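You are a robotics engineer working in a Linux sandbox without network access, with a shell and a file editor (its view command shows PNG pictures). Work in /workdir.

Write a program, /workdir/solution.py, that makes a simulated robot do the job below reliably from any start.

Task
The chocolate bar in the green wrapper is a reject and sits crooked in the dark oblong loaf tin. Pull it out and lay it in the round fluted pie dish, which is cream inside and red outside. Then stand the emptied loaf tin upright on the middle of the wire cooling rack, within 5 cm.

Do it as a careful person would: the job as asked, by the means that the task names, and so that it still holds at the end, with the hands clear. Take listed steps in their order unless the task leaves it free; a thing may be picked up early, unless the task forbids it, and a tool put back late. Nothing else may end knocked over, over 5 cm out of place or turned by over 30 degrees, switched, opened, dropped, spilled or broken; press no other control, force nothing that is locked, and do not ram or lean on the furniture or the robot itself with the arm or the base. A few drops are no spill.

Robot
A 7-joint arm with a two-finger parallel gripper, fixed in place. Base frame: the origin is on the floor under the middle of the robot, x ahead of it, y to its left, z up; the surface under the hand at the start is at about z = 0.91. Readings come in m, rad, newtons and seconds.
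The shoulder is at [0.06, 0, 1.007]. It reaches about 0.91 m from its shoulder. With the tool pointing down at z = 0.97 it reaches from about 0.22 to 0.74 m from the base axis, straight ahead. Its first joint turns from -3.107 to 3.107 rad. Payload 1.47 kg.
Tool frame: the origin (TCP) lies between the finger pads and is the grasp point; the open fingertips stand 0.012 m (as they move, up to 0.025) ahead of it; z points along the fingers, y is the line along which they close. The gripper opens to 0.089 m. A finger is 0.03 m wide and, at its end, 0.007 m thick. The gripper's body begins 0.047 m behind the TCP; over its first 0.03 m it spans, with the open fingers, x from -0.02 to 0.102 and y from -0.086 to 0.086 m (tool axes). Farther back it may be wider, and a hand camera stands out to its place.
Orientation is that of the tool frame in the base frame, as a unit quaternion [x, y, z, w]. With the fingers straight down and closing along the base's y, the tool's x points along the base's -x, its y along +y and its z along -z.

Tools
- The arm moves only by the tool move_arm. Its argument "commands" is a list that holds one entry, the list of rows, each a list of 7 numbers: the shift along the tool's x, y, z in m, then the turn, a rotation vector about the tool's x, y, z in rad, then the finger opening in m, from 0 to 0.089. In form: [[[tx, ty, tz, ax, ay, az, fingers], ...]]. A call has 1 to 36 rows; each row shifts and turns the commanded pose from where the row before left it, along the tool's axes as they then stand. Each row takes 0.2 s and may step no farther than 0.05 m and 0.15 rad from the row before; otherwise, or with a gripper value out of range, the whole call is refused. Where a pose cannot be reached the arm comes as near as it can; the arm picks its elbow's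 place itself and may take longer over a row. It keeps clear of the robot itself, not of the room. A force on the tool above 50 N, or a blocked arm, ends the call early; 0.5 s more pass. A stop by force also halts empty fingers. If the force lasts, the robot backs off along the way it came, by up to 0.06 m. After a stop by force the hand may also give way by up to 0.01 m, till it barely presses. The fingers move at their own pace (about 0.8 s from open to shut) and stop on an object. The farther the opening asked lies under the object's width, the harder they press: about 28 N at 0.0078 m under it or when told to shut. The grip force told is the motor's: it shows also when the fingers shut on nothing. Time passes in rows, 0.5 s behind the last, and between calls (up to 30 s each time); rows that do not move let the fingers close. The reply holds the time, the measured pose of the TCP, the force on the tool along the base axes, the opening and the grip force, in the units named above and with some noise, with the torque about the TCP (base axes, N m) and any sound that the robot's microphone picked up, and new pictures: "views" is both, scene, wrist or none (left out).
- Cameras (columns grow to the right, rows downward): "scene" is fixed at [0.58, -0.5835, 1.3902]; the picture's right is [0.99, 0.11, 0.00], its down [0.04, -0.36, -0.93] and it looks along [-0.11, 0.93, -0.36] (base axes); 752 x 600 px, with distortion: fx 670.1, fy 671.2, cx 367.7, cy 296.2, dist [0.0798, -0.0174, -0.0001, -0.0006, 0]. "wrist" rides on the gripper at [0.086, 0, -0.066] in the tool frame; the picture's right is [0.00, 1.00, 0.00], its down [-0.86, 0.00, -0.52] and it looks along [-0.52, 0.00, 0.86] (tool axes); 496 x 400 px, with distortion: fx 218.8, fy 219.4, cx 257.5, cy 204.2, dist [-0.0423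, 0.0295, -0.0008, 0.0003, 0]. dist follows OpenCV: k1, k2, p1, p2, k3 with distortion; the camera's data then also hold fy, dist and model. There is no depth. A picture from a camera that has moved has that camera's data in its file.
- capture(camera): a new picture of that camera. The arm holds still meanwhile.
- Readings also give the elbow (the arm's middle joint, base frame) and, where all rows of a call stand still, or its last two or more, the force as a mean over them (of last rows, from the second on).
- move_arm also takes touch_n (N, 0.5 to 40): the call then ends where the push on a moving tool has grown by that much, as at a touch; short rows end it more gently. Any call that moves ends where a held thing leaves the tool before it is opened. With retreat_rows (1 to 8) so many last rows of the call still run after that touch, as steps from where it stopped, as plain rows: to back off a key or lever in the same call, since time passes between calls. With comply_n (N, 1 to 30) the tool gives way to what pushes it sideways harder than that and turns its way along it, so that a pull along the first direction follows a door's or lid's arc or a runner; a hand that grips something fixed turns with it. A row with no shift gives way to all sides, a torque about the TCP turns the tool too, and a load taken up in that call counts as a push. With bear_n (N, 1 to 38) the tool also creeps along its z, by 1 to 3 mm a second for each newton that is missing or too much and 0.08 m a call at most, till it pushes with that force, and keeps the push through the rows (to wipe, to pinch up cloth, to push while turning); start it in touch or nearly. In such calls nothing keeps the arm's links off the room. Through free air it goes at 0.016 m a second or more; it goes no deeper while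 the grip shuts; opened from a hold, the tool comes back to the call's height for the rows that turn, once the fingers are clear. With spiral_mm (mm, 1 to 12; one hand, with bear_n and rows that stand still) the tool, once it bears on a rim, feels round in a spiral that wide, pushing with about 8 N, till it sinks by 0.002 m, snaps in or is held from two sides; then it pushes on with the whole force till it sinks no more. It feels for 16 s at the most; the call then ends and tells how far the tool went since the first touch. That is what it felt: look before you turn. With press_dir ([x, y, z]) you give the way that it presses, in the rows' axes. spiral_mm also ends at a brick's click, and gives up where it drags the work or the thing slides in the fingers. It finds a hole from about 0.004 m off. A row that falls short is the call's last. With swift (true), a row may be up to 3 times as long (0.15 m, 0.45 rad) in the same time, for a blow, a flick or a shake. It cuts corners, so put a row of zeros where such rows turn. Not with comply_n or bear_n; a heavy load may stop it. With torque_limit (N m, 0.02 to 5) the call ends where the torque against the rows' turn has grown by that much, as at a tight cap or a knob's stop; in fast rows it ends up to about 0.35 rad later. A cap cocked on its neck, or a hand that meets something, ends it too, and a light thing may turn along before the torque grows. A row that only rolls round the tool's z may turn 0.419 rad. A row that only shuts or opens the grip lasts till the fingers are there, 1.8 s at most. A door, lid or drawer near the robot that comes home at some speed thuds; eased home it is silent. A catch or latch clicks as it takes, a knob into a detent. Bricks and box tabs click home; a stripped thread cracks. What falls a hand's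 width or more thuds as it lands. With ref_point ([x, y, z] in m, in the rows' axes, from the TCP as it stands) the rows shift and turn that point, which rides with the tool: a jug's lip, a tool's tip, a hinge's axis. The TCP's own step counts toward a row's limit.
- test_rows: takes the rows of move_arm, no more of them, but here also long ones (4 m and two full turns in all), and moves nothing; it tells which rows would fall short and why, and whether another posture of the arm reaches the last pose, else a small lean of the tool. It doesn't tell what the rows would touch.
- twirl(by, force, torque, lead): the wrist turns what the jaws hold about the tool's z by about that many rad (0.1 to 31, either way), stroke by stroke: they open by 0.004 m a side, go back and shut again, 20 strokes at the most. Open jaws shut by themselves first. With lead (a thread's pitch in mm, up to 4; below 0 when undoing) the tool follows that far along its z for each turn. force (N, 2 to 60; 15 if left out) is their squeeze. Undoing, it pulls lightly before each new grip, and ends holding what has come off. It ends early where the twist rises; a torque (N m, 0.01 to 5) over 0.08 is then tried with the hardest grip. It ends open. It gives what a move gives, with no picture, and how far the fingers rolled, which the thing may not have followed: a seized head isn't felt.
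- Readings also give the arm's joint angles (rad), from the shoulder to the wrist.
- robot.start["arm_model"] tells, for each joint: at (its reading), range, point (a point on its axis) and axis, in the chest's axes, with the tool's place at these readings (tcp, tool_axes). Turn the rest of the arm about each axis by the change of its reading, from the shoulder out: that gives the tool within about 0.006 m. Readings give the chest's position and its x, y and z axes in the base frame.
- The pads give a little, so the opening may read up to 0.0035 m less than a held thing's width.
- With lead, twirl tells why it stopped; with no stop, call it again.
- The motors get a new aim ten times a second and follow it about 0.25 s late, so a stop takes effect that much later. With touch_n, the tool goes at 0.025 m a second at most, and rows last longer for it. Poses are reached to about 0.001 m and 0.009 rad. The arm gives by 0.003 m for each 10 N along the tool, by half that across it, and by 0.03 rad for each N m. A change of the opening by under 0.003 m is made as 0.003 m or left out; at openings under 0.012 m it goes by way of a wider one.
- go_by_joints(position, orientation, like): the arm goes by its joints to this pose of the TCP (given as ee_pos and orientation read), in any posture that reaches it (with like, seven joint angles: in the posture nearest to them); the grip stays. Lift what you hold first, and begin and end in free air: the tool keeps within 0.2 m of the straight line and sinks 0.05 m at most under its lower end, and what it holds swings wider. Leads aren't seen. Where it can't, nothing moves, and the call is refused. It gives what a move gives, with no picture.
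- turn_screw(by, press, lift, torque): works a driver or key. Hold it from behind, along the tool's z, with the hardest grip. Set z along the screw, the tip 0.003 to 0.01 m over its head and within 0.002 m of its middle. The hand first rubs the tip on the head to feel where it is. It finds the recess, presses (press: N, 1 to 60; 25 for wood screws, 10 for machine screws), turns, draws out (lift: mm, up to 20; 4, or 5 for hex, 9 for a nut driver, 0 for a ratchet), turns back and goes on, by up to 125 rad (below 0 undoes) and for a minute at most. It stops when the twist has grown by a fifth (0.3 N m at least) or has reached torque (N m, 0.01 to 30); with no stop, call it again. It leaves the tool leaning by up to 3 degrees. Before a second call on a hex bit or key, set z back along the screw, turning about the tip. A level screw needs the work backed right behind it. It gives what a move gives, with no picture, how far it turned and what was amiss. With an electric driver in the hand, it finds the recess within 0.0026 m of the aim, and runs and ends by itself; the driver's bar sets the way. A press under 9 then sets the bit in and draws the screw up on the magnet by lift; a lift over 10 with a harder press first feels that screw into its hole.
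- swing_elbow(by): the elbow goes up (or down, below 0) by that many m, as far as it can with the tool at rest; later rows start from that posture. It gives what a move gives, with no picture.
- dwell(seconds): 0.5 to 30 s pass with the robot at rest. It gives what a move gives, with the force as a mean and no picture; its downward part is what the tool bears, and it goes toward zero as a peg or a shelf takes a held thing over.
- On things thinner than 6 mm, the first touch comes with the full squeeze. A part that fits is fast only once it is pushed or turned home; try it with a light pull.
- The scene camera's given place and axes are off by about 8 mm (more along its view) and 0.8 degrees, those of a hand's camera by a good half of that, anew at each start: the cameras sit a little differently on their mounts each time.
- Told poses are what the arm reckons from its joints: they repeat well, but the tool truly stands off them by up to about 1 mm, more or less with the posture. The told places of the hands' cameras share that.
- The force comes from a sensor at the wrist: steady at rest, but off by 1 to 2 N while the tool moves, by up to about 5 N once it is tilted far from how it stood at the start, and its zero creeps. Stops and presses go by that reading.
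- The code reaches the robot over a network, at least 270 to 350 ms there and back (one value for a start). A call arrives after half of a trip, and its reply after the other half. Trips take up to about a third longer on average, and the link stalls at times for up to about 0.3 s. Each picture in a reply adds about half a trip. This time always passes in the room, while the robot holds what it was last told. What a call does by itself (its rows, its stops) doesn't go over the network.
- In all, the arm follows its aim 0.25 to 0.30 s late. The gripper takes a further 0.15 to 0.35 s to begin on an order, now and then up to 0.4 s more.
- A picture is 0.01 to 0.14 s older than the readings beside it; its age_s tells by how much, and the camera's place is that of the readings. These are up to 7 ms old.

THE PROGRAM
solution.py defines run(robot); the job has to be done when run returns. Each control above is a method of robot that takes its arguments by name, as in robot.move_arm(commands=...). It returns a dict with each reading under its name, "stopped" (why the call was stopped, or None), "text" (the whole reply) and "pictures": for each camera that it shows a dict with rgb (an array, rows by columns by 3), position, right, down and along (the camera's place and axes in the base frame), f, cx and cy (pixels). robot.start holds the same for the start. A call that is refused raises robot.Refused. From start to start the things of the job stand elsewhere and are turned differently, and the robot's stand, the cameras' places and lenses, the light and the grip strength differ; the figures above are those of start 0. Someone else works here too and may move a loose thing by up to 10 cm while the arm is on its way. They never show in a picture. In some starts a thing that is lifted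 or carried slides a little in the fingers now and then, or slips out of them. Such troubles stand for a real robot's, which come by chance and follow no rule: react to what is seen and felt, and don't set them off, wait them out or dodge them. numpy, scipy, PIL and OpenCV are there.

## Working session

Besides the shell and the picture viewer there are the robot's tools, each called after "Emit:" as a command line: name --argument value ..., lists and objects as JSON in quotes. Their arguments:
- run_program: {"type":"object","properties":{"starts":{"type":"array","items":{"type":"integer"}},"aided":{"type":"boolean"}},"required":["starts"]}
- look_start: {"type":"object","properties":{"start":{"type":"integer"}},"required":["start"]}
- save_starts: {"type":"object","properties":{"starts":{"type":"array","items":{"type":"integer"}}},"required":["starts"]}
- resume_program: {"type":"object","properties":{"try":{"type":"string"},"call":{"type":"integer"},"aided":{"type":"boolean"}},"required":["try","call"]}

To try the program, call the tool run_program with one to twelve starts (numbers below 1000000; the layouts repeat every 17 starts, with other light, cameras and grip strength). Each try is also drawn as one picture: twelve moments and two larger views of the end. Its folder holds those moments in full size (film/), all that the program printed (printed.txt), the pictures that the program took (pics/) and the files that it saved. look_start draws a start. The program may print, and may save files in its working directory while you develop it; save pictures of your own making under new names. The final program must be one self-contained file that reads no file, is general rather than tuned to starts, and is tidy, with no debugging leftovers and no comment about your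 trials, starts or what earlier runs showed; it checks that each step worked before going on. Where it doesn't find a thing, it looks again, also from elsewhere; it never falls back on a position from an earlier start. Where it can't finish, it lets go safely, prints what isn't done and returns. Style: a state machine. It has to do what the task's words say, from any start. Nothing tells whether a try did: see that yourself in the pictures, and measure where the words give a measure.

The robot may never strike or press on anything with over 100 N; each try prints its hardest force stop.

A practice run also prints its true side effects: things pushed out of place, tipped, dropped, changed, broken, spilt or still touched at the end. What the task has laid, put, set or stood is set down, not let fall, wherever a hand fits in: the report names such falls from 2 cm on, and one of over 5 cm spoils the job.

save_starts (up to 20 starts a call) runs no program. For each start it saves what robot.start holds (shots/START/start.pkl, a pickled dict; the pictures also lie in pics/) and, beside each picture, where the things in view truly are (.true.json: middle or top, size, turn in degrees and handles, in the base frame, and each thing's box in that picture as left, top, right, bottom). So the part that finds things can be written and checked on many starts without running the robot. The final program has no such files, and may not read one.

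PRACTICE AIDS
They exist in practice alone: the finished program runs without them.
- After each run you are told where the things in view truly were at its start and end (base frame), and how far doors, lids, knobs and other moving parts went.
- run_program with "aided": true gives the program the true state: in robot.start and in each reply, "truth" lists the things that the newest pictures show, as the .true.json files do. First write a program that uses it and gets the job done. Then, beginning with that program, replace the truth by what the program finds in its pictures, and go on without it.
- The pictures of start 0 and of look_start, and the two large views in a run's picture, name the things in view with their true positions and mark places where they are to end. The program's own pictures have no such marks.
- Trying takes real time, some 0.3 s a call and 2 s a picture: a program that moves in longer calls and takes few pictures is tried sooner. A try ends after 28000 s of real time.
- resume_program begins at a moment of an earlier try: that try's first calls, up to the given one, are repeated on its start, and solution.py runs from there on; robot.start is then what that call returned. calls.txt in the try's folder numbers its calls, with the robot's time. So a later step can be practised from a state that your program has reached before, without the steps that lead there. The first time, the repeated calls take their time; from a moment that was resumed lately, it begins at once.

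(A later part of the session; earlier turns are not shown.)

Emit:
run_program --starts '[6,9,0]' --aided true

```text
start 6: the program ran to its end; ended at 25 s after 12 calls; force stops 0; side effects: chocolate is still touched; picture: runs/003_start6/film.png
truly, at the start (base frame, m): chocolate bar middle [0.34, 0.381, 0.964], turned -45.0 degrees; pie dish top [0.277, 0.679, 0.917], turned 58.0 degrees; loaf tin middle [0.325, 0.396, 0.945], turned 45.0 degrees; rack top [0.573, 0.234, 0.928], turned -45.0 degrees; cooling rack middle [0.573, 0.234, 0.919], turned -45.0 degrees; batter bowl middle [0.592, -0.2, 0.978], turned -21.0 degrees; corner drawer middle [0.453, 0.262, 0.77], slid to 0.0 (shut 0.0, open 0.38)
truly, at the end (base frame, m): chocolate bar middle [0.34, 0.381, 1.054], turned -45.0 degrees; pie dish top [0.277, 0.679, 0.917], turned 58.0 degrees; loaf tin middle [0.325, 0.396, 0.945], turned 45.0 degrees; rack top [0.573, 0.234, 0.928], turned -45.0 degrees; cooling rack middle [0.573, 0.234, 0.919], turned -45.0 degrees; pie dish middle [0.277, 0.679, 0.932], turned 58.0 degrees; corner drawer middle [0.453, 0.262, 0.77], slid to 0.0 (shut 0.0, open 0.38); cooker-side drawer middle [0.195, 0.52, 0.771], slid to 0.0 (shut 0.0, open 0.38)
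truly, parts that move: corner drawer slides from 0 (shut) to 380 (open) mm: 0 at the start, 0 to 0 on the way, 0 at the end; cooker-side drawer slides from 0 (shut) to 380 (open) mm: 0 at the start, 0 to 0 on the way, 0 at the end
-1.225] F [0.0, -0.2, -0.8] M [0.01, -0.01, 0.0] w 0.0888 0.1 stop None t 5.5
GO at 6 err [ 0.0007 -0.0008 -0.0005] [ 0.0018 -0.0037  0.0027] j [1.592, 0.07, -0.548, 1.958, -0.218, 1.199, -1.225] F [0.1, -0.2, -0.7] M [0.01, 0.0, 0.0] w 0.0888 0.1 stop None t 8.6
GRIP 0.0 clock: 10.7 | ee_pos: [0.3361, 0.385, 0.9728] | orientation: [0.381, 0.916, -0.047, 0.114] | ft_force: [-0.1, -0.1, -0.8] | mean force: [-0.04, -0.17, -0.65] | moment: [0.0, -0.03, 0.01] | grip_width: 0.0757 | gripper_force: 27.7 | joint angles: [1.592, 0.068, -0.548, 1.958, -0.22, 1.197, -1.223] | elbow: [0.086, 0.0651, 1.296] | joints allow a turn about the tool's z of: [4.189, -1.745] | chest position: [0.0001, 0.0001, 1.0068] | chest axes: [[1.0, 0.0, 0.0], [0.0, 1.0, 0.0], [0.0, 0.0, 1.0]]
GO lift0.004 1 err [ 0.0004 -0.0006 -0.0002] [ 0.0018 -0.0037  0.0027] j [1.59, 0.065, -0.546, 1.951, -0.22, 1.21, -1.225] F [0.1, -0.3, -1.9] M [0.03, 0.01, -0.01] w 0.0757 27.3 stop None t 12.0
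GO lift0.008 1 err [ 0.0006 -0.0004  0.    ] [ 0.0018 -0.0037  0.0027] j [1.59, 0.061, -0.545, 1.943, -0.22, 1.222, -1.227] F [0.2, -0.1, -2.0] M [0.0, 0.01, -0.01] w 0.0757 27.4 stop None t 13.4
GO lift0.012 1 err [ 0.0004 -0.0006 -0.0001] [ 0.0018 -0.0037  0.0027] j [1.59, 0.058, -0.543, 1.934, -0.222, 1.232, -1.227] F [0.2, -0.3, -1.8] M [0.04, 0.03, -0.01] w 0.0757 27.7 stop None t 14.8
GO lift0.016 1 err [ 0.0008 -0.0007 -0.0005] [-0.     -0.003   0.0029] j [1.588, 0.056, -0.543, 1.927, -0.222, 1.241, -1.229] F [0.2, -0.3, -2.0] M [0.03, 0.01, -0.01] w 0.0757 27.7 stop None t 16.3
GO lift0.020 1 err [ 0.0006 -0.0008 -0.0002] [-0.     -0.003   0.0029] j [1.588, 0.052, -0.541, 1.918, -0.223, 1.253, -1.23] F [0.1, -0.3, -1.9] M [0.03, -0.01, -0.01] w 0.0757 27.6 stop None t 17.6
GO lift0.030 2 err [ 0.0007 -0.001   0.0003] [-0.     -0.003   0.0029] j [1.585, 0.045, -0.536, 1.894, -0.225, 1.283, -1.234] F [0.2, -0.4, -2.0] M [0.04, 0.01, -0.01] w 0.0757 27.5 stop None t 19.1
GO lift0.050 5 err [ 0.0009 -0.0004  0.0001] [ 0.0018 -0.0037  0.0027] j [1.581, 0.038, -0.529, 1.845, -0.225, 1.337, -1.243] F [0.2, -0.4, -1.9] M [0.03, 0.02, 0.0] w 0.0757 27.5 stop None t 21.4
GO lift0.090 9 err [ 0.0008 -0.0004  0.    ] [ 0.0018 -0.0037  0.0027] j [1.571, 0.033, -0.515, 1.738, -0.223, 1.447, -1.262] F [0.1, -0.4, -1.9] M [0.04, 0.0, -0.01] w 0.0757 27.5 stop None t 24.4
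{'name': 'chocolate bar', 'centre': [0.34, 0.381, 1.054], 'size': [0.165, 0.076, 0.013], 'yaw': -45.0, 'tilt': 36, 'foot_top_z': [1.001, 1.107]}

start 9: the program ran to its end; ended at 24 s after 12 calls; force stops 0; side effects: chocolate is still touched; picture: runs/003_start9/film.png
truly, at the start (base frame, m): chocolate bar middle [0.34, 0.381, 0.964], turned -45.0 degrees; pie dish top [0.248, 0.644, 0.917], turned 50.0 degrees; loaf tin middle [0.325, 0.396, 0.945], turned 45.0 degrees; rack top [0.573, 0.234, 0.928], turned -45.0 degrees; batter bowl middle [0.592, -0.2, 0.978], turned -21.0 degrees; cooling rack middle [0.573, 0.234, 0.919], turned -45.0 degrees
truly, at the end (base frame, m): chocolate bar middle [0.341, 0.38, 1.054], turned -45.0 degrees; pie dish top [0.248, 0.644, 0.917], turned 50.0 degrees; loaf tin middle [0.325, 0.396, 0.945], turned 45.0 degrees; rack top [0.573, 0.234, 0.928], turned -45.0 degrees; pie dish middle [0.248, 0.644, 0.932], turned 50.0 degrees; cooling rack middle [0.573, 0.234, 0.919], turned -45.0 degrees; cooker-side drawer middle [0.195, 0.52, 0.771], slid to 0.0 (shut 0.0, open 0.38)
truly, parts that move: cooker-side drawer slides from 0 (shut) to 380 (open) mm: 0 at the start, 0 to 0 on the way, 0 at the end
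8, -0.22, 1.34, -1.218] F [0.3, 0.0, 0.3] M [-0.01, 0.04, -0.02] w 0.0887 0.2 stop None t 5.3
GO at 6 err [-0.0003 -0.0003 -0.0001] [ 0.0025 -0.0017  0.0019] j [1.484, 0.063, -0.436, 1.96, -0.225, 1.201, -1.216] F [0.3, 0.2, 0.5] M [-0.03, 0.04, -0.02] w 0.0887 0.1 stop None t 8.3
GRIP 0.0 clock: 10.7 | ee_pos: [0.3354, 0.385, 0.9732] | orientation: [0.381, 0.917, -0.048, 0.113] | ft_force: [-0.8, 1.7, 0.5] | mean force: [-0.23, 1.31, 0.52] | moment: [-0.12, 0.03, -0.05] | grip_width: 0.0756 | gripper_force: 27.2 | joint angles: [1.484, 0.063, -0.436, 1.958, -0.227, 1.203, -1.218] | elbow: [0.088, 0.0639, 1.296] | joints allow a turn about the tool's z of: [4.189, -1.745] | chest position: [0.0002, -0.0, 1.0071] | chest axes: [[1.0, 0.0, 0.0], [0.0, 1.0, 0.0], [0.0, 0.0, 1.0]]
GO lift0.004 1 err [ 0.0006 -0.0002 -0.0003] [0.0014 0.0009 0.002 ] j [1.482, 0.061, -0.436, 1.95, -0.225, 1.21, -1.222] F [0.3, 0.1, -0.8] M [-0.01, 0.04, -0.02] w 0.0756 26.5 stop None t 12.0
GO lift0.008 1 err [ 0.0004 -0.0001 -0.0003] [ 0.0004 -0.001   0.0003] j [1.482, 0.058, -0.435, 1.943, -0.225, 1.22, -1.222] F [0.2, 0.0, -1.1] M [0.0, 0.03, -0.02] w 0.0756 25.8 stop None t 13.2
GO lift0.012 1 err [ 0.0004 -0.0005  0.0001] [0.0012 0.0008 0.0002] j [1.482, 0.054, -0.433, 1.934, -0.227, 1.232, -1.223] F [0.4, 0.0, -0.8] M [0.0, 0.05, -0.02] w 0.0756 26.7 stop None t 14.5
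GO lift0.016 1 err [ 0.0003 -0.0004 -0.0003] [ 0.0004 -0.001   0.0003] j [1.48, 0.051, -0.431, 1.927, -0.227, 1.243, -1.225] F [0.2, -0.2, -1.0] M [0.01, 0.02, -0.01] w 0.0756 26.2 stop None t 16.1
GO lift0.020 1 err [ 0.0004 -0.0008  0.0001] [ 0.0004 -0.001   0.0003] j [1.48, 0.047, -0.429, 1.918, -0.227, 1.255, -1.227] F [0.5, 0.0, -0.9] M [-0.01, 0.07, -0.02] w 0.0756 26.3 stop None t 17.4
GO lift0.030 2 err [-0.     -0.001   0.0009] [ 0.0006 -0.0009  0.0021] j [1.478, 0.04, -0.426, 1.895, -0.229, 1.283, -1.23] F [0.5, 0.2, -0.7] M [-0.04, 0.07, -0.03] w 0.0756 26.7 stop None t 18.9
GO lift0.050 5 err [ 0.0004 -0.0007  0.0005] [ 0.0006 -0.0009  0.0021] j [1.473, 0.033, -0.419, 1.847, -0.229, 1.339, -1.239] F [0.3, -0.1, -0.9] M [0.0, 0.03, -0.01] w 0.0756 26.7 stop None t 21.0
GO lift0.090 9 err [ 0.0008 -0.0008  0.0001] [0.0032 0.0002 0.0018] j [1.464, 0.03, -0.407, 1.738, -0.225, 1.447, -1.26] F [0.2, 0.1, -1.0] M [-0.02, 0.02, -0.02] w 0.0756 26.4 stop None t 23.9
{'name': 'chocolate bar', 'centre': [0.341, 0.38, 1.054], 'size': [0.165, 0.076, 0.013], 'yaw': -45.0, 'tilt': 36, 'foot_top_z': [1.0, 1.107]}

start 0: the program ran to its end; ended at 30 s after 13 calls; force stops 0; side effects: chocolate is still touched; picture: runs/003_start0/film.png
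truly, at the start (base frame, m): chocolate bar middle [0.293, 0.373, 0.964], turned 130.0 degrees; pie dish top [0.246, 0.68, 0.917], turned 138.0 degrees; loaf tin middle [0.307, 0.357, 0.945], turned -140.0 degrees; rack top [0.636, 0.243, 0.928], turned -42.0 degrees; cooling rack middle [0.636, 0.243, 0.919], turned -42.0 degrees; corner drawer middle [0.453, 0.262, 0.77], slid to 0.0 (shut 0.0, open 0.38)
truly, at the end (base frame, m): chocolate bar middle [0.294, 0.372, 1.048], turned 130.0 degrees; loaf tin middle [0.307, 0.357, 0.945], turned -140.0 degrees; rack top [0.636, 0.243, 0.928], turned -42.0 degrees; cooker-side drawer middle [0.195, 0.52, 0.771], slid to 0.0 (shut 0.0, open 0.38); pie dish middle [0.246, 0.68, 0.932], turned 138.0 degrees; corner drawer middle [0.453, 0.262, 0.77], slid to 0.0 (shut 0.0, open 0.38); cooling rack middle [0.636, 0.243, 0.919], turned -42.0 degrees
truly, parts that move: corner drawer slides from 0 (shut) to 380 (open) mm: 0 at the start, 0 to 0 on the way, 0 at the end; cooker-side drawer slides from 0 (shut) to 380 (open) mm: 0 at the start, 0 to 0 on the way, 0 at the end
8, 1.569] F [-0.4, -0.1, 0.2] M [0.0, -0.08, -0.01] w 0.0888 0.0 stop None t 11.2
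GO at 6 err [ 0.0005 -0.0002 -0.0004] [-0.002  -0.0024  0.0017] j [0.452, -0.155, 0.414, 2.201, 0.349, 1.07, 1.571] F [-0.1, -0.1, 0.1] M [0.01, -0.02, 0.01] w 0.0888 0.1 stop None t 14.2
GRIP 0.0 clock: 16.4 | ee_pos: [0.2977, 0.3678, 0.9727] | orientation: [0.899, -0.42, -0.112, -0.051] | ft_force: [-0.2, -0.2, 0.4] | mean force: [-0.27, -0.22, 0.24] | moment: [0.0, -0.03, 0.0] | grip_width: 0.0756 | gripper_force: 27.8 | joint angles: [0.452, -0.155, 0.414, 2.201, 0.349, 1.07, 1.571] | elbow: [0.0529, 0.02, 1.3041] | joints allow a turn about the tool's z of: [1.396, -4.712] | chest position: [-0.0001, -0.0, 1.007] | chest axes: [[1.0, 0.0, 0.0], [0.0, 1.0, 0.0], [0.0, 0.0, 1.0]]
GO lift0.004 1 err [ 0.0006 -0.0005 -0.0006] [-0.002  -0.0024  0.0017] j [0.452, -0.159, 0.412, 2.194, 0.349, 1.08, 1.573] F [-0.3, -0.2, -1.0] M [0.0, -0.07, -0.01] w 0.0756 27.3 stop None t 17.6
GO lift0.008 1 err [ 0.0002 -0.0003 -0.0002] [ 0.0006 -0.0015  0.0014] j [0.45, -0.164, 0.412, 2.187, 0.349, 1.093, 1.574] F [-0.1, -0.4, -1.0] M [0.03, -0.03, -0.01] w 0.0756 27.8 stop None t 18.9
GO lift0.012 1 err [ 0.0004 -0.0005  0.0004] [ 0.0006 -0.0015  0.0014] j [0.45, -0.168, 0.41, 2.175, 0.347, 1.105, 1.576] F [-0.4, -0.3, -1.1] M [0.02, -0.06, -0.02] w 0.0756 27.8 stop None t 20.3
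GO lift0.016 1 err [ 0.0002 -0.0004 -0.0002] [-0.002  -0.0024  0.0017] j [0.45, -0.171, 0.408, 2.169, 0.347, 1.115, 1.578] F [-0.4, -0.1, -1.1] M [0.0, -0.08, -0.01] w 0.0756 28.0 stop None t 21.8
GO lift0.020 1 err [ 0.0001 -0.0005 -0.0003] [-0.002  -0.0024  0.0017] j [0.449, -0.175, 0.408, 2.161, 0.346, 1.127, 1.58] F [-0.3, -0.1, -1.2] M [0.01, -0.05, -0.01] w 0.0756 27.8 stop None t 23.1
GO lift0.030 2 err [ 0.0009 -0.0002  0.0006] [-0.002  -0.0024  0.0017] j [0.447, -0.18, 0.405, 2.135, 0.344, 1.157, 1.585] F [-0.2, -0.2, -1.1] M [0.01, -0.05, -0.01] w 0.0756 27.5 stop None t 24.6
GO lift0.050 5 err [-0.     -0.0001  0.0002] [-0.002  -0.0024  0.0017] j [0.445, -0.194, 0.401, 2.091, 0.34, 1.213, 1.597] F [-0.5, 0.0, -1.2] M [-0.01, -0.08, -0.01] w 0.0756 28.2 stop None t 26.6
GO lift0.090 9 err [ 0.0003 -0.0001  0.0001] [-0.002  -0.0024  0.0017] j [0.438, -0.202, 0.393, 1.988, 0.332, 1.325, 1.62] F [-0.2, -0.2, -1.0] M [0.0, -0.05, -0.02] w 0.0756 27.6 stop None t 29.6
{'name': 'chocolate bar', 'centre': [0.294, 0.372, 1.048], 'size': [0.165, 0.076, 0.013], 'yaw': 130.0, 'tilt': 35, 'foot_top_z': [0.995, 1.101]}
```

```bash
mkdir -p /workdir/src; cd /workdir/src; cat > 10_geometry.py <<'E'
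"""Move the rejected chocolate bar from the loaf tin to the pie dish, then stand the tin on the rack.

Things are found by fitting their known shapes to the camera pictures. A state machine does the
job; every state checks its result and goes back to looking when the world isn't as expected.
Poses are 4 x 4 matrices in the base frame, lengths in m, angles in rad.
"""
import enum
import itertools
from collections import Counter, namedtuple

import cv2
import numpy as np
from scipy.optimize import least_squares
from scipy.spatial.transform import Rotation

# ---------------------------------------------------------------------------------------------
# Geometry
# ---------------------------------------------------------------------------------------------

UP = np.array([0.0, 0.0, 1.0])


def shift(x=0.0, y=0.0, z=0.0):
    pose = np.eye(4)
    pose[:3, 3] = x, y, z
    return pose


def turn(x=0.0, y=0.0, z=0.0):
    """The pure rotation with this rotation vector."""
    pose = np.eye(4)
    pose[:3, :3] = cv2.Rodrigues(np.array([x, y, z], float))[0]
    return pose


def standing(x, y, z, yaw):
    return shift(x, y, z) @ turn(z=yaw)


def nudged(pose, step):
    """The pose shifted by step[:3] and turned by step[3:], both in its own axes."""
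    return pose @ shift(*step[:3]) @ turn(*step[3:])


def inverse(pose):
    return np.linalg.inv(pose)


def place(pose):
    return pose[:3, 3]


def carry(pose, points):
    return points @ pose[:3, :3].T + place(pose)


def difference(a, b):
    """The step that nudges pose a onto pose b."""
    step = inverse(a) @ b
    return np.r_[place(step), Rotation.from_matrix(step[:3, :3]).as_rotvec()]


def apart(a, b):
    """Horizontal distance between two poses."""
    return float(np.hypot(*(place(a) - place(b))[:2]))


def wrap(angle):
    return (angle + np.pi) % (2 * np.pi) - np.pi


def tilt(pose):
    return float(np.arccos(np.clip(pose[2, 2], -1, 1)))


def lean_and_heading(pose):
    """Split an orientation into a turn about the vertical and a level rotation vector after it."""
    axis = np.cross(UP, pose[:3, 2])
    lean = axis * tilt(pose) / max(np.linalg.norm(axis), 1e-9)
    level = turn(*-lean) @ pose
    return lean, np.arctan2(level[1, 0], level[0, 0])


def heading(pose):
    return lean_and_heading(pose)[1]


def ring(length, width, radius, z, per_corner=5):
    """Corners of a level rounded rectangle."""
    points = []
    for quarter, (sx, sy) in enumerate([(1, 1), (-1, 1), (-1, -1), (1, -1)]):
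        for angle in (quarter + np.linspace(0, 1, per_corner)) * np.pi / 2:
            points.append([sx * (length / 2 - radius) + radius * np.cos(angle),
                           sy * (width / 2 - radius) + radius * np.sin(angle), z])
    return np.array(points)


def circle(radius, z, count=40):
    angles = np.linspace(0, 2 * np.pi, count, endpoint=False)
    return np.c_[radius * np.cos(angles), radius * np.sin(angles), np.full(count, z)]


def resampled(loop, spacing):
    """Evenly spaced points along a closed polygon."""
    loop = np.vstack([loop, loop[:1]])
    run = np.r_[0, np.cumsum(np.linalg.norm(np.diff(loop, axis=0), axis=1))]
    at = np.linspace(0, run[-1], max(int(run[-1] / spacing), 8), endpoint=False)
    return np.stack([np.interp(at, run, column) for column in loop.T], axis=1)


def skin(loops, spacing=0.006):
    return np.vstack([resampled(loop, spacing) for loop in loops])


def corners(low, high):
    return np.array(list(itertools.product(*zip(low, high))))


E
cat > 20_things.py <<'E'
# ---------------------------------------------------------------------------------------------
# The things of the job. The bar's origin is its middle, the others' the middle of their foot;
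# x runs along the length.
# ---------------------------------------------------------------------------------------------

COUNTER_Z = 0.91

BAR_LENGTH, BAR_WIDTH, BAR_THICKNESS = 0.165, 0.076, 0.013
BAR_BODY_LENGTH = 0.138
BAR_HULL = np.vstack([ring(BAR_BODY_LENGTH, BAR_WIDTH - inset, 0.002, side * z, 2)
                      for inset, z in [(0.0, 0.004), (0.005, BAR_THICKNESS / 2)] for side in (-1, 1)]
                     + [ring(BAR_LENGTH, BAR_WIDTH - 0.003, 0.0005, 0.0, 2)])

TIN_LENGTH, TIN_WIDTH, TIN_HEIGHT = 0.25, 0.13, 0.07
TIN_FLANGE, TIN_TAPER = 0.009, 0.011


def tin_wall(z):
    inset = 2 * (TIN_FLANGE + TIN_TAPER * (1 - z / TIN_HEIGHT))
    return ring(TIN_LENGTH - inset, TIN_WIDTH - inset, 0.008, z)


TIN_RIM = ring(TIN_LENGTH, TIN_WIDTH, 0.016, TIN_HEIGHT - 0.002)
TIN_HULL = np.vstack([TIN_RIM, tin_wall(0.002)])
TIN_SKIN = skin([TIN_RIM] + [tin_wall(z) for z in np.linspace(0, TIN_HEIGHT, 11)])

DISH_RADIUS, DISH_HEIGHT = 0.124, 0.045
DISH_FLOOR_RADIUS, DISH_FLOOR = 0.105, 0.007
DISH_RIM = circle(DISH_RADIUS, DISH_HEIGHT)
DISH_SKIN = skin([circle(r, DISH_FLOOR) for r in np.arange(0.005, DISH_FLOOR_RADIUS, 0.01)]
                 + [circle(r, z) for r, z in np.linspace([DISH_FLOOR_RADIUS, DISH_FLOOR],
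                                                         [DISH_RADIUS, DISH_HEIGHT], 6)])

RACK_LENGTH, RACK_WIDTH, RACK_HEIGHT = 0.40, 0.26, 0.018
RACK_RIM = ring(RACK_LENGTH, RACK_WIDTH, 0.012, RACK_HEIGHT)
RACK_SKIN = skin([ring(RACK_LENGTH - inset, RACK_WIDTH - inset, 0.002, RACK_HEIGHT)
                  for inset in np.arange(0, RACK_WIDTH, 0.024)], 0.012)

E
cat > 30_arm.py <<'E'
# ---------------------------------------------------------------------------------------------
# The arm and its hand
# ---------------------------------------------------------------------------------------------

DOWN = turn(x=np.pi)
SHOULDER = np.array([0.06, 0.0, 1.007])
WRIST_BACK, WRIST_ASIDE = 0.247, 0.076      # from the TCP to the wrist joint
WRIST_NEAREST, WRIST_FARTHEST = 0.24, 0.638  # from the shoulder
EASY_ROLL = 2.5                              # beyond this the last joint nears its limit
OPEN, SHUT = 0.089, 0.0
FINGER_WIDTH = 0.03
CAMERA_PLACE = np.array([0.0865, 0.0, -0.067])
MAX_ROWS = 36


def fingertip(opening):
    """How far the fingertips stand ahead of the TCP; they swing on links."""
    return -0.030 + np.sqrt(0.055 ** 2 - (opening / 2 - 0.009) ** 2)


def finger_boxes(opening):
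    tip, face, half = fingertip(opening), opening / 2, FINGER_WIDTH / 2
    boxes = []
    for thickness, front, back in [(0.007, 0.0, 0.015), (0.012, 0.015, 0.036),
                                   (0.020, 0.036, 0.059), (0.042, 0.059, 0.10)]:
        boxes.append(([-half, face, tip - back], [half, face + thickness, tip - front]))
        boxes.append(([-half, -face - thickness, tip - back], [half, -face, tip - front]))
    return boxes


BODY_BOXES = [([-0.04, -0.055, -0.16], [0.04, 0.055, -0.06]),
              ([0.04, -0.018, -0.11], [0.102, 0.018, -0.047]),
              ([-0.07, -0.025, -0.14], [-0.04, 0.025, -0.08])]


def clearance(tool, boxes, obstacles):
    """The least distance from these boxes of the hand to the counter and the obstacle points."""
    points = carry(inverse(tool), obstacles)
    points = points[np.linalg.norm(points, axis=1) < 0.2]
    least = np.inf
    for low, high in boxes:
        least = min(least, carry(tool, corners(low, high))[:, 2].min() - COUNTER_Z)
        if len(points):
            outside = np.maximum(np.maximum(low - points, points - high), 0)
            least = min(least, np.sqrt((outside ** 2).sum(axis=1).min()))
    return least


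def azimuth(point):
    return np.arctan2(point[1] - SHOULDER[1], point[0] - SHOULDER[0])


def roll(tool):
    """About the last joint's angle at this pose: 0 with the camera on the side away from the robot."""
    return wrap(azimuth(place(tool) - WRIST_BACK * tool[:3, 2]) - heading(tool @ DOWN))


def spare_reach(tool):
    """How far the wrist is from the ends of its range at this pose; below 0 it is out of reach."""
    along = tool[:3, 2]
    flange = place(tool) - WRIST_BACK * along
    inward = SHOULDER + 0.25 * UP - flange
    inward -= along * (inward @ along)
    wrist = flange + WRIST_ASIDE * inward / max(np.linalg.norm(inward), 1e-9)
    distance = np.linalg.norm(wrist - SHOULDER)
    return min(WRIST_FARTHEST - distance, distance - WRIST_NEAREST)


def strain(tool, reserve=0.03):
    """A cost for poses near the arm's limits, infinite out of reach."""
    spare = spare_reach(tool)
    if spare < 0:
        return np.inf
    return 30 * max(reserve - spare, 0) + 6 * max(abs(roll(tool)) - EASY_ROLL, 0)


class Arm:
    """Moves the tool between poses and keeps the newest readings."""

    def __init__(self, robot):
        self.robot = robot
        self.reply = robot.start
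        self.opening = OPEN

    @property
    def tool(self):
        pose = shift(*self.reply["ee_pos"])
        pose[:3, :3] = Rotation.from_quat(self.reply["orientation"]).as_matrix()
        return pose

    @property
    def width(self):
        return self.reply["grip_width"]

    @property
    def roll(self):
        """The tool's roll, counted on the side on which the last joint is wound."""
        joint = self.reply["joint angles"][6]
        return joint + wrap(roll(self.tool) - joint)

    def send(self, steps, **options):
        rows = [[*map(float, step), self.opening] for step in steps]
        self.reply = self.robot.move_arm(commands=[rows], **options)
        return not self.reply["stopped"]

    def set_opening(self, opening):
        self.opening = float(np.clip(opening, SHUT, OPEN))
        self.send(np.zeros((3, 6)))

    def way_to(self, goal, grip):
        """A function from 0..1 to the tool's poses on the way to the goal.

        The frame in which the tool has the pose `grip` goes straight and leans evenly. It turns
        the way round that keeps the last joint within its range.
        """
        start = self.tool
        first, last = start @ inverse(grip), goal @ inverse(grip)
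        (lean0, heading0), (lean1, heading1) = lean_and_heading(first), lean_and_heading(last)
        swing = wrap(azimuth(place(goal)) - azimuth(place(start))) - (roll(goal) - self.roll)
        swing += wrap(heading1 - heading0 - swing)

        def at(part):
            return (shift(*(place(first) + part * (place(last) - place(first))))
                    @ turn(*(lean0 + part * (lean1 - lean0))) @ turn(z=heading0 + part * swing) @ grip)
        return at

    def go(self, goal, speed=0.2, spin=0.65, grip=DOWN, touch=None):
        """Move to the goal; True if the tool got there. With touch, it stops at that force."""
        way = self.way_to(goal, grip)
        probes = [way(part) for part in np.linspace(0, 1, 13)]
        steps = np.array([difference(a, b) for a, b in zip(probes, probes[1:])])
        seconds = 12 * max(np.linalg.norm(steps[:, :3], axis=1).max() / speed,
                           np.linalg.norm(steps[:, 3:], axis=1).max() / spin)
        count = int(seconds / 0.2) + 1
        ramp = [] if touch else [1 / 3, 2 / 3]
        options = {"touch_n": touch} if touch else {}
        calls = int(np.ceil(count / (MAX_ROWS - 5)))
        pace = np.cumsum([0] + ramp + [1] * int(np.ceil(count / calls)) + ramp[::-1] + [0])
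        for call in range(calls):
            poses = [way((call + part) / calls) for part in pace / pace[-1]]
            if not self.send([difference(a, b) for a, b in zip(poses, poses[1:])], **options):
                return False
        miss = difference(self.tool, goal)
        return np.linalg.norm(miss[:3]) < 0.008 and np.linalg.norm(miss[3:]) < 0.05

    def rise(self, height, **options):
        """Go straight up until the TCP is at least this high."""
        gain = height - place(self.tool)[2]
        return gain < 0.002 or self.go(shift(z=gain) @ self.tool, **options)

    def picture(self, camera):
        return self.robot.capture(camera=camera)["pictures"][camera]


E
cat > 50_plans.py <<'E'
# ---------------------------------------------------------------------------------------------
# Choosing poses. A grip is the tool's pose in the frame of the thing that it holds.
# ---------------------------------------------------------------------------------------------

VIEW_PITCH = 0.27           # the part of the wrist picture that the fingers leave free is centred here
BAR_STANDOFF, TIN_STANDOFF = 0.075, 0.07
TIN_OPENING = 0.045
TIN_GRIP_LEAN, TIN_GRIP_DEPTH = np.radians(23), 0.013


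def cheapest(options):
    """The choice of least cost among (cost, choice) pairs; None if none is possible."""
    cost, choice = min(options, key=lambda option: option[0], default=(np.inf, None))
    return choice if np.isfinite(cost) else None


def viewpoint(target, distance, wanted_roll):
    """A tool pose from which the wrist camera looks down on the target."""
    outward = azimuth(target)
    options = []
    for slant, spin in itertools.product(np.radians([0, 8, 16, 24, 32, 40, 50]), np.linspace(-2.4, 2.4, 17)):
        sight = shift(*target) @ turn(z=outward) @ turn(y=-slant) @ turn(z=-spin) @ shift(z=distance)
        tool = sight @ DOWN @ turn(y=VIEW_PITCH) @ shift(*-CAMERA_PLACE)
        options.append((strain(tool) + 3 * slant + abs(spin - wanted_roll), tool))
    return cheapest(options)


def bar_in_dish(dish, grip, present_roll):
    """(cost, pose) of the best way to lay the bar, held with this grip, flat in the dish."""
    options = []
    for spin in np.linspace(-np.pi, np.pi, 24, endpoint=False):
        bar = standing(*place(dish) + (DISH_FLOOR + BAR_THICKNESS / 2) * UP, azimuth(place(dish)) + spin)
        tool = bar @ grip
        options.append((strain(tool, 0.09) + 0.15 * abs(roll(tool) - present_roll), bar))
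    cost, bar = min(options, key=lambda option: option[0])
    if clearance(bar @ grip, BODY_BOXES, carry(dish, DISH_SKIN)) < 0.008:
        cost = np.inf
    return cost, bar


def bar_grip(bar, dish, obstacles):
    """(grip, opening) across the bar's width with which it can be both taken and laid down."""
    options = []
    for side, slant, along in itertools.product((0, np.pi), np.radians([0, 10, 20, 30, 40]),
                                                (0, 0.02, -0.02, 0.04, -0.04)):
        attitude = turn(z=side) @ DOWN @ turn(y=slant)
        lowest = fingertip(BAR_WIDTH) * np.cos(slant) + FINGER_WIDTH / 2 * np.sin(slant)
        for beyond, opening in itertools.product((0.008, 0.003, -0.002), (OPEN, BAR_WIDTH + 0.007)):
            grip = shift(along, 0, lowest - BAR_THICKNESS / 2 - beyond) @ attitude
            tool = bar @ grip
            cost = (strain(tool) + 1.5 * slant + tilt(tool @ DOWN) + 25 * abs(along)
                    + 120 * (0.008 - beyond) + 150 * (OPEN - opening))
            options.append((cost, grip, opening))
    best = (np.inf, None)
    for cost, grip, opening in sorted(options, key=lambda option: option[0]):
        if cost >= best[0]:
            break
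        tool = bar @ grip
        if (tilt(tool @ DOWN) > 0.9 or spare_reach(tool @ shift(z=-BAR_STANDOFF)) < 0
                or clearance(tool, BODY_BOXES, obstacles) < 0.01):
            continue
        gap = min([clearance(tool, finger_boxes(BAR_WIDTH), obstacles)]
                  + [clearance(tool @ shift(z=-back), finger_boxes(opening), obstacles) for back in (0, 0.02, 0.045)])
        if gap >= 0.001:
            cost += 150 * max(0.006 - gap, 0) + bar_in_dish(dish, grip, roll(tool))[0]
            best = min(best, (cost, (grip, opening)), key=lambda option: option[0])
    return best[1]


def tin_on_rack(rack, grip, present_roll):
    """(cost, pose) of the best way to stand the tin, held with this grip, on the rack's middle."""
    options = []
    for end, skew in itertools.product((0, np.pi), np.radians(np.arange(-90, 90, 15))):
        tin = rack @ standing(0, 0, RACK_HEIGHT, end + skew)
        tool = tin @ grip
        options.append((strain(tool, 0.06) + 0.4 * abs(roll(tool) - present_roll) + abs(skew), tin))
    return min(options, key=lambda option: option[0])


def tin_grip(tin, rack, obstacles):
    """A pinch on the middle of a long wall.

    The hand leans outward so far that its outer fingertip props the wall below the flange;
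    the tin then hangs level instead of swinging about the flange.
    """
    options = []
    for wall, side in itertools.product((0, np.pi), repeat=2):
        grip = (turn(z=wall) @ shift(0, (TIN_WIDTH - TIN_FLANGE) / 2, TIN_HEIGHT - 0.002)
                @ turn(x=-TIN_GRIP_LEAN) @ turn(z=side) @ DOWN @ shift(z=TIN_GRIP_DEPTH))
        tool = tin @ grip
        gap = clearance(tool, finger_boxes(TIN_OPENING) + BODY_BOXES, obstacles)
        cost = strain(tool) + strain(tool @ shift(z=-TIN_STANDOFF)) + tin_on_rack(rack, grip, roll(tool))[0]
        options.append((cost + 200 * max(0.02 - gap, 0) if gap > 0.002 else np.inf, grip))
    return cheapest(options)


E
cat > ../dev/collect.py <<'E'
import pickle
np.set_printoptions(precision=4, suppress=True, linewidth=200)
def run(robot):
    arm = Arm(robot); T = {}; log = []
    def note(rep, tag):
        for t in rep.get('truth') or []: T[t['name']] = t
        log.append(dict(tag=tag, pictures=rep['pictures'], truth=dict(T), seen=[t['name'] for t in rep.get('truth') or []], tool=arm.tool, width=arm.width))
    def snap(tag, cams=('wrist',)):
        for c in cams: note(robot.capture(camera=c), tag)
        r = arm.reply
        print(tag, 't', r['clock'], 'j', r['joint angles'], 'roll %.2f' % arm.roll, 'F', r['ft_force'], 'w', r['grip_width'], r['stopped'])
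    def thing(n):
        t = T[n]
        if n == 'chocolate bar': return standing(*t['centre'], np.radians(t['yaw'])) @ turn(y=-np.radians(t['tilt']))
        c = t.get('centre', t.get('top'))
        return standing(c[0], c[1], t['foot_top_z'][0] if n == 'loaf tin' else 0.91, np.radians(t['yaw']))
    def look(n, d, r, tag):
        ok = arm.go(viewpoint(place(thing(n)) + 0.03 * UP, d, r)); snap(tag + ('' if ok else ' SHORT'))
    def job():
        note(robot.start, 'start')
        s = np.sign(arm.roll)
        look('loaf tin', 0.33, s * 1.8, 'tinA')
        look('loaf tin', 0.28, s * 0.3, 'tinB')
        look('loaf tin', 0.28, -s * 1.2, 'tinC')
        look('pie dish', 0.36, arm.roll, 'dish')
        for k in range(3):
            look('chocolate bar', 0.26, arm.roll, 'bar')
            bar, dish = thing('chocolate bar'), thing('pie dish')
            grip, op = bar_grip(bar, dish, np.vstack([carry(thing('loaf tin'), TIN_SKIN), carry(dish, DISH_SKIN)]))
            print('grip', difference(DOWN, grip), op)
            arm.opening = op
            arm.go(bar @ grip @ shift(z=-0.15)); arm.go(bar @ grip @ shift(z=-BAR_STANDOFF)); snap('barhover')
            if apart(bar, thing('chocolate bar')) > 0.003: print('MOVED'); continue
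            arm.go(bar @ grip, speed=0.05, touch=5); arm.set_opening(0)
            ok = arm.go(shift(z=0.09) @ arm.tool, speed=0.06); snap('barlift')
            print('inhand', difference(arm.tool @ inverse(grip), thing('chocolate bar')))
            if ok:
                goal = bar_in_dish(thing('pie dish'), grip, arm.roll)[1]
                ok = arm.go(shift(z=0.125) @ goal @ grip, speed=0.12, spin=0.5, grip=grip); snap('overdish', ('wrist', 'scene'))
                print('inhand', difference(arm.tool @ inverse(grip), thing('chocolate bar')))
            if ok:
                goal = bar_in_dish(thing('pie dish'), grip, arm.roll)[1]
                ok = arm.go(shift(z=0.035) @ goal @ grip, speed=0.08, grip=grip)
            if ok:
                arm.go(shift(z=-0.01) @ goal @ grip, speed=0.012, touch=4, grip=grip); snap('bartouch')
                print('touch', place(arm.tool) - place(goal @ grip))
            arm.set_opening(OPEN); arm.rise(1.1)
            if ok: break
            print('LOST'); snap('lost', ('scene',))
        look('pie dish', 0.34, arm.roll, 'dish2')
        print(T['chocolate bar'])
        look('rack', 0.42, arm.roll, 'rack')
        for k in range(3):
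            look('loaf tin', 0.30, arm.roll, 'tin')
            tin, rack = thing('loaf tin'), thing('rack')
            grip = tin_grip(tin, rack, carry(thing('pie dish'), DISH_SKIN))
            arm.opening = TIN_OPENING
            arm.go(tin @ grip @ shift(z=-0.17)); snap('tinhover')
            if apart(tin, thing('loaf tin')) > 0.003: print('MOVED'); continue
            arm.go(tin @ grip @ shift(z=-TIN_STANDOFF))
            arm.go(tin @ grip, speed=0.05, touch=5); arm.set_opening(0); print('shut', arm.width, arm.reply['ft_force'])
            ok = arm.go(shift(z=0.06) @ arm.tool, speed=0.05); snap('tinlift'); print(T['loaf tin'], place(arm.tool @ inverse(grip)))
            if ok:
                goal = tin_on_rack(thing('rack'), grip, arm.roll)[1]
                ok = arm.go(shift(z=0.042) @ goal @ grip, speed=0.1, spin=0.4, grip=grip); snap('overrack', ('wrist', 'scene'))
                print(T['loaf tin'], place(arm.tool @ inverse(grip)))
            if ok:
                goal = tin_on_rack(thing('rack'), grip, arm.roll)[1]
                arm.go(shift(z=0.042) @ goal @ grip, speed=0.1, spin=0.4, grip=grip)
                arm.go(shift(z=-0.015) @ goal @ grip, speed=0.015, touch=7, grip=grip)
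                print('touch', place(arm.tool) - place(goal @ grip), arm.reply['ft_force'], arm.reply['stopped'])
            arm.set_opening(TIN_OPENING); arm.go(arm.tool @ shift(z=-0.09), speed=0.1); arm.opening = OPEN
            if ok: break
            print('LOST'); snap('lost', ('scene',))
        look('rack', 0.42, arm.roll, 'end'); snap('end', ('scene',))
    try: job()
    finally: pickle.dump(log, open('log.pkl', 'wb'))
E
cd ..; cat src/10* src/20* src/30* src/50* dev/collect.py > solution.py
```

```text
(no output)
```

Emit:
run_program --starts '[0,2,5]' --aided true

```text
start 0: the program ran to its end; ended at 130 s after 60 calls; force stops 0; side effects: none; picture: runs/004_start0/film.png
truly, at the start (base frame, m): chocolate bar middle [0.293, 0.373, 0.964], turned 130.0 degrees; pie dish top [0.246, 0.68, 0.917], turned 138.0 degrees; loaf tin middle [0.307, 0.357, 0.945], turned -140.0 degrees; rack top [0.636, 0.243, 0.928], turned -42.0 degrees; cooling rack middle [0.636, 0.243, 0.919], turned -42.0 degrees; corner drawer middle [0.453, 0.262, 0.77], slid to 0.0 (shut 0.0, open 0.38)
truly, at the end (base frame, m): chocolate bar middle [0.247, 0.681, 0.924], turned -135.0 degrees; pie dish top [0.246, 0.68, 0.917], turned 138.0 degrees; loaf tin middle [0.637, 0.245, 0.963], turned 138.0 degrees; rack top [0.636, 0.243, 0.928], turned -42.0 degrees; cooling rack middle [0.636, 0.243, 0.919], turned -42.0 degrees; red canister lid middle [0.848, 0.354, 1.065], turned -45.0 degrees; red canister middle [0.848, 0.354, 0.99], turned -45.0 degrees
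truly, parts that move: corner drawer slides from 0 (shut) to 380 (open) mm: 0 at the start, 0 to 0 on the way, 0 at the end; cooker-side drawer slides from 0 (shut) to 380 (open) mm: 0 at the start, 0 to 0 on the way, 0 at the end; cooker oven dial turns from 0 (shut) to 260 (open) degrees: 0 at the start, 0 to 0 on the way, 0 at the end; cooker front right knob turns from 180 (shut) to 0 (open) degrees: 180 at the start, 180 to 180 on the way, 180 at the end
0.1, 0.1] w 0.0884 None
bar t 43.8 j [0.351, 0.185, 1.093, 1.339, -0.389, 1.869, 2.149] roll 2.07 F [-0.3, -0.1, 0.2] w 0.0884 None
grip [ 0.      0.     -0.0075  0.8131  0.     -3.0345] 0.089
barhover t 49.2 j [0.077, -0.253, 0.768, 2.007, 0.29, 1.312, 1.634] roll 1.81 F [-0.1, -0.1, 0.2] w 0.0884 None
barlift t 59.7 j [0.089, -0.246, 0.766, 1.96, 0.281, 1.353, 1.649] roll 1.82 F [-0.2, 0.2, -1.0] w 0.0756 None
inhand [-0.0001 -0.0004  0.0005 -0.0005  0.0017 -0.0028]
overdish t 65.8 j [0.768, 0.674, 0.974, 1.265, -0.986, 1.168, 1.019] roll 0.63 F [-0.3, -0.5, 0.0] w 0.0756 None
inhand [-0.0004 -0.0002  0.0011 -0.0009 -0.0154 -0.0063]
bartouch t 73.8 j [0.735, 0.747, 0.901, 1.478, -1.126, 0.949, 1.19] roll 0.63 F [-0.1, -0.5, 1.4] w 0.0756 stopped in row 15: the force on the tool changed by as much as was asked; the commanded pose now lies on the row's line, as far along as the tool got
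touch [0.     0.     0.0081]
dish2 t 81.8 j [0.679, 0.452, 1.124, 1.178, -0.688, 1.457, 0.983] roll 0.75 F [-0.1, -0.2, 0.6] w 0.0888 None
{'name': 'chocolate bar', 'centre': [0.247, 0.681, 0.924], 'size': [0.165, 0.076, 0.013], 'yaw': -135.0, 'tilt': 0, 'foot_top_z': [0.917, 0.93]}
rack t 86.9 j [-0.271, 0.051, 0.874, 1.269, -0.255, 1.51, 0.784] roll 0.78 F [-0.3, 0.0, 0.4] w 0.0888 None
tin t 91.1 j [0.091, -0.595, 0.787, 1.906, 0.227, 1.477, 0.764] roll 1.19 F [-0.1, 0.0, 0.4] w 0.0888 None
tinhover t 95.1 j [0.143, -0.159, 0.274, 1.792, 0.428, 1.614, -0.288] roll -0.24 F [-0.6, -0.2, 0.1] w 0.0444 None
shut 0.01 [0.0, -0.7, 0.2]
tinlift t 107.4 j [0.225, -0.199, 0.368, 2.1, 0.485, 1.312, -0.262] roll -0.09 F [-0.8, 0.1, -4.0] w 0.01 None
{'name': 'loaf tin', 'centre': [0.306, 0.357, 1.008], 'size': [0.25, 0.13, 0.07], 'yaw': -140.0, 'tilt': 3, 'foot_top_z': [0.97, 1.047]} [0.3076 0.3554 0.9708]
overrack t 113.5 j [0.037, 0.075, 0.271, 1.909, 0.243, 0.82, 0.902] roll 1.01 F [-0.5, -0.1, -3.2] w 0.01 None
{'name': 'loaf tin', 'centre': [0.637, 0.245, 1.005], 'size': [0.25, 0.13, 0.07], 'yaw': 138.0, 'tilt': 3, 'foot_top_z': [0.966, 1.043]} [0.636  0.2429 0.9706]
touch [-0.     -0.0003  0.0027] [-0.8, -0.4, -0.8] stopped in row 16: the force on the tool changed by as much as was asked; the commanded pose now lies on the row's line, as far along as the tool got
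end t 128.9 j [0.283, 0.218, 0.449, 1.014, -0.393, 1.688, 1.138] roll 1.14 F [-0.4, 0.2, 0.1] w 0.0888 None
end t 128.9 j [0.283, 0.218, 0.449, 1.014, -0.393, 1.688, 1.138] roll 1.14 F [-0.4, 0.2, 0.1] w 0.0888 None

start 2: the program ran to its end; ended at 111 s after 48 calls; force stops 0; side effects: none; picture: runs/004_start2/film.png
truly, at the start (base frame, m): chocolate bar middle [0.352, 0.568, 0.964], turned -132.0 degrees; pie dish top [0.081, 0.528, 0.917], turned 46.0 degrees; loaf tin middle [0.367, 0.584, 0.945], turned -42.0 degrees; rack top [0.635, 0.236, 0.928], turned 134.0 degrees; cooling rack middle [0.635, 0.236, 0.919], turned 134.0 degrees; batter bowl middle [0.592, -0.2, 0.978], turned -21.0 degrees; corner drawer middle [0.453, 0.262, 0.77], slid to 0.0 (shut 0.0, open 0.38)
truly, at the end (base frame, m): chocolate bar middle [0.082, 0.529, 0.924], turned -107.0 degrees; pie dish top [0.082, 0.527, 0.917], turned 45.0 degrees; loaf tin middle [0.367, 0.494, 0.945], turned -41.0 degrees; rack top [0.635, 0.236, 0.928], turned 134.0 degrees; cooling rack middle [0.635, 0.236, 0.919], turned 134.0 degrees; red canister lid middle [0.848, 0.354, 1.065], turned -45.0 degrees; red canister middle [0.848, 0.354, 0.99], turned -45.0 degrees
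truly, parts that move: corner drawer slides from 0 (shut) to 380 (open) mm: 0 at the start, 0 to 0 on the way, 0 at the end; cooker-side drawer slides from 0 (shut) to 380 (open) mm: 0 at the start, 0 to 0 on the way, 0 at the end; cooker oven dial turns from 0 (shut) to 260 (open) degrees: 0 at the start, 0 to 0 on the way, 0 at the end; cooker front right knob turns from 180 (shut) to 0 (open) degrees: 180 at the start, 180 to 180 on the way, 180 at the end; microwave timer dial turns from 0 (shut) to 270 (open) degrees: 0 at the start, 0 to 0 on the way, 0 at the end; microwave power dial turns from -60 (shut) to 60 (open) degrees: 60 at the start, 60 to 60 on the way, 60 at the end
428, 1.086] roll 1.43 F [-0.1, -0.6, 0.2] w 0.0888 None
dish t 17.4 j [2.443, 0.278, -0.874, 1.112, -0.045, 1.766, 1.262] roll 1.46 F [0.1, -0.9, -0.4] w 0.0888 None
bar t 21.2 j [1.969, 0.452, -0.969, 1.155, 0.115, 1.473, 1.216] roll 1.44 F [-0.2, -0.4, 0.3] w 0.0888 None
grip [-0.02    0.     -0.008   1.0745  0.     -2.9521] 0.089
barhover t 27.2 j [1.332, 0.67, -0.429, 0.97, 0.246, 1.482, 0.148] roll 0.27 F [-0.1, -0.5, 0.5] w 0.0888 None
barlift t 37.9 j [1.276, 0.712, -0.382, 0.841, 0.237, 1.552, 0.155] roll 0.25 F [0.4, -0.7, -1.0] w 0.076 None
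inhand [-0.0001  0.0004 -0.0004  0.0013 -0.0035 -0.0022]
overdish t 42.8 j [1.745, -0.182, -0.192, 2.25, -0.504, 0.438, 0.665] roll 0.35 F [0.3, -1.2, -0.6] w 0.076 None
inhand [-0.0009  0.0001 -0.0003  0.0036  0.0009  0.0041]
bartouch t 50.7 j [1.613, 0.021, -0.147, 2.347, -0.946, 0.155, 1.089] roll 0.35 F [-0.1, -1.2, -0.9] w 0.076 stopped in row 14: the force on the tool changed by as much as was asked; the commanded pose now lies on the row's line, as far along as the tool got
touch [0.0007 0.0004 0.0088]
dish2 t 58.7 j [1.791, -0.202, -0.138, 1.689, -0.145, 1.398, 0.435] roll 0.41 F [-0.1, -1.2, -0.1] w 0.0888 None
{'name': 'chocolate bar', 'centre': [0.082, 0.529, 0.924], 'size': [0.165, 0.076, 0.013], 'yaw': -107.0, 'tilt': 0, 'foot_top_z': [0.917, 0.93]}
rack t 64.0 j [1.306, -0.073, -0.771, 1.379, -0.183, 1.433, 0.429] roll 0.40 F [-0.7, -0.7, -0.1] w 0.0888 None
tin t 68.7 j [1.548, 0.274, -0.494, 1.283, 0.051, 1.356, 0.295] roll 0.37 F [-0.1, -0.8, -0.1] w 0.0888 None
tinhover t 73.5 j [1.66, -0.077, -0.445, 1.803, -0.206, 1.047, 2.007] roll 1.94 F [-0.1, -0.7, 0.3] w 0.0456 None
shut 0.0 [0.1, -0.9, 0.4]
tinlift t 86.2 j [1.637, 0.178, -0.531, 1.813, -0.035, 0.787, 1.887] roll 1.90 F [-0.2, -1.1, 0.4] w 0.0 None
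{'name': 'loaf tin', 'centre': [0.367, 0.494, 0.945], 'size': [0.25, 0.13, 0.07], 'yaw': -41.0, 'tilt': 0, 'foot_top_z': [0.91, 0.98]} [0.3669 0.5844 0.9725]
overrack t 93.0 j [1.241, 0.098, -0.974, 1.923, 0.36, 0.838, 0.887] roll 1.08 F [-0.1, -1.1, 0.1] w 0.0 None
{'name': 'loaf tin', 'centre': [0.367, 0.494, 0.945], 'size': [0.25, 0.13, 0.07], 'yaw': -41.0, 'tilt': 0, 'foot_top_z': [0.91, 0.98]} [0.6337 0.236  0.9699]
touch [-0.0002 -0.0013 -0.0157] [0.0, -1.3, 0.5] None
end t 109.4 j [1.253, 0.227, -0.827, 1.068, -0.07, 1.625, 0.976] roll 1.14 F [-0.4, -0.8, -0.1] w 0.0888 None
end t 109.4 j [1.253, 0.227, -0.827, 1.068, -0.07, 1.625, 0.976] roll 1.14 F [-0.4, -0.8, -0.1] w 0.0888 None

start 5: the program ran to its end; ended at 107 s after 48 calls; force stops 0; side effects: none; picture: runs/004_start5/film.png
truly, at the start (base frame, m): chocolate bar middle [0.452, -0.411, 0.964], turned -135.0 degrees; pie dish top [0.608, -0.185, 0.917], turned -122.0 degrees; loaf tin middle [0.467, -0.396, 0.945], turned -45.0 degrees; rack top [0.253, -0.557, 0.928], turned 134.0 degrees; cooling rack middle [0.253, -0.557, 0.919], turned 134.0 degrees; batter bowl middle [-0.13, -0.663, 0.978], turned -111.0 degrees
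truly, at the end (base frame, m): chocolate bar middle [0.608, -0.185, 0.924], turned -124.0 degrees; pie dish top [0.608, -0.185, 0.917], turned -122.0 degrees; loaf tin middle [0.251, -0.557, 0.963], turned -46.0 degrees; rack top [0.253, -0.557, 0.928], turned 134.0 degrees; cooling rack middle [0.253, -0.557, 0.919], turned 134.0 degrees
truly, parts that move: cooker-side drawer slides from 0 (shut) to 380 (open) mm: 0 at the start, 0 to 0 on the way, 0 at the end; corner drawer slides from 0 (shut) to 380 (open) mm: 0 at the start, 0 to 0 on the way, 0 at the end; cooker oven dial turns from 0 (shut) to 260 (open) degrees: 0 at the start, 0 to 0 on the way, 0 at the end; cooker front right knob turns from 180 (shut) to 0 (open) degrees: 180 at the start, 180 to 180 on the way, 180 at the end
0888 None
bar t 20.5 j [-1.333, 0.298, 0.389, 1.145, 0.154, 1.658, -1.342] roll -1.44 F [0.3, 0.1, 0.1] w 0.0888 None
grip [ 0.      0.     -0.0022  0.      0.      0.    ] 0.089
barhover t 29.5 j [-0.562, 0.426, 0.103, 1.396, -0.641, 1.555, 1.979] roll 1.87 F [-0.1, 0.1, 0.4] w 0.0888 None
barlift t 39.7 j [-0.642, 0.386, 0.112, 1.377, -0.648, 1.566, 1.89] roll 1.80 F [0.1, 0.0, -1.2] w 0.0757 None
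inhand [ 0.0008 -0.0006 -0.0011  0.0038  0.0002  0.0028]
overdish t 44.4 j [-0.545, 0.372, 0.29, 1.333, -0.106, 1.45, 1.897] roll 1.83 F [0.1, 0.0, -1.0] w 0.0757 None
inhand [ 0.0005 -0.0005 -0.0007 -0.0018  0.0009 -0.0054]
bartouch t 51.8 j [-0.576, 0.405, 0.304, 1.623, -0.133, 1.133, 1.92] roll 1.84 F [0.0, -0.1, 0.7] w 0.0757 stopped in row 14: the force on the tool changed by as much as was asked; the commanded pose now lies on the row's line, as far along as the tool got
touch [0.0005 0.0006 0.0088]
dish2 t 59.6 j [-0.328, 0.243, 0.333, 1.155, -0.38, 1.679, 1.778] roll 1.77 F [0.0, -0.2, 0.0] w 0.0888 None
{'name': 'chocolate bar', 'centre': [0.608, -0.185, 0.924], 'size': [0.165, 0.076, 0.013], 'yaw': -124.0, 'tilt': 0, 'foot_top_z': [0.917, 0.93]}
rack t 64.3 j [-0.782, 0.033, -0.152, 1.248, -0.349, 1.649, 1.773] roll 1.84 F [0.1, -0.1, -0.2] w 0.0888 None
tin t 68.0 j [-0.602, 0.333, 0.098, 1.103, -0.309, 1.691, 2.046] roll 2.06 F [0.0, 0.1, 0.2] w 0.0888 None
tinhover t 73.3 j [-0.494, 0.658, 0.246, 0.696, -0.539, 1.957, 0.333] roll 0.38 F [0.2, 0.0, -0.2] w 0.0449 None
shut 0.0099 [-0.2, -0.4, -0.1]
tinlift t 85.2 j [-0.731, 0.417, 0.288, 1.361, -0.492, 1.522, 0.386] roll 0.27 F [0.1, -0.1, -4.2] w 0.0099 None
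{'name': 'loaf tin', 'centre': [0.465, -0.398, 1.008], 'size': [0.25, 0.13, 0.07], 'yaw': -45.0, 'tilt': 3, 'foot_top_z': [0.969, 1.047]} [ 0.4674 -0.3966  0.9699]
overrack t 90.3 j [-1.147, 0.229, 0.166, 1.646, -0.463, 1.225, -0.03] roll -0.17 F [-0.1, 0.0, -4.2] w 0.0099 None
{'name': 'loaf tin', 'centre': [0.251, -0.557, 1.009], 'size': [0.25, 0.13, 0.07], 'yaw': -46.0, 'tilt': 4, 'foot_top_z': [0.97, 1.049]} [ 0.2526 -0.557   0.971 ]
touch [ 0.0002  0.0006 -0.0004] [0.1, -0.1, -2.4] stopped in row 19: the force on the tool changed by as much as was asked; the commanded pose now lies on the row's line, as far along as the tool got
end t 105.8 j [-1.239, 0.147, 0.002, 1.04, 0.0, 1.681, -0.007] roll -0.01 F [0.0, -0.1, 0.1] w 0.0888 None
end t 105.8 j [-1.239, 0.147, 0.002, 1.04, 0.0, 1.681, -0.007] roll -0.01 F [0.0, -0.1, 0.1] w 0.0888 None
```

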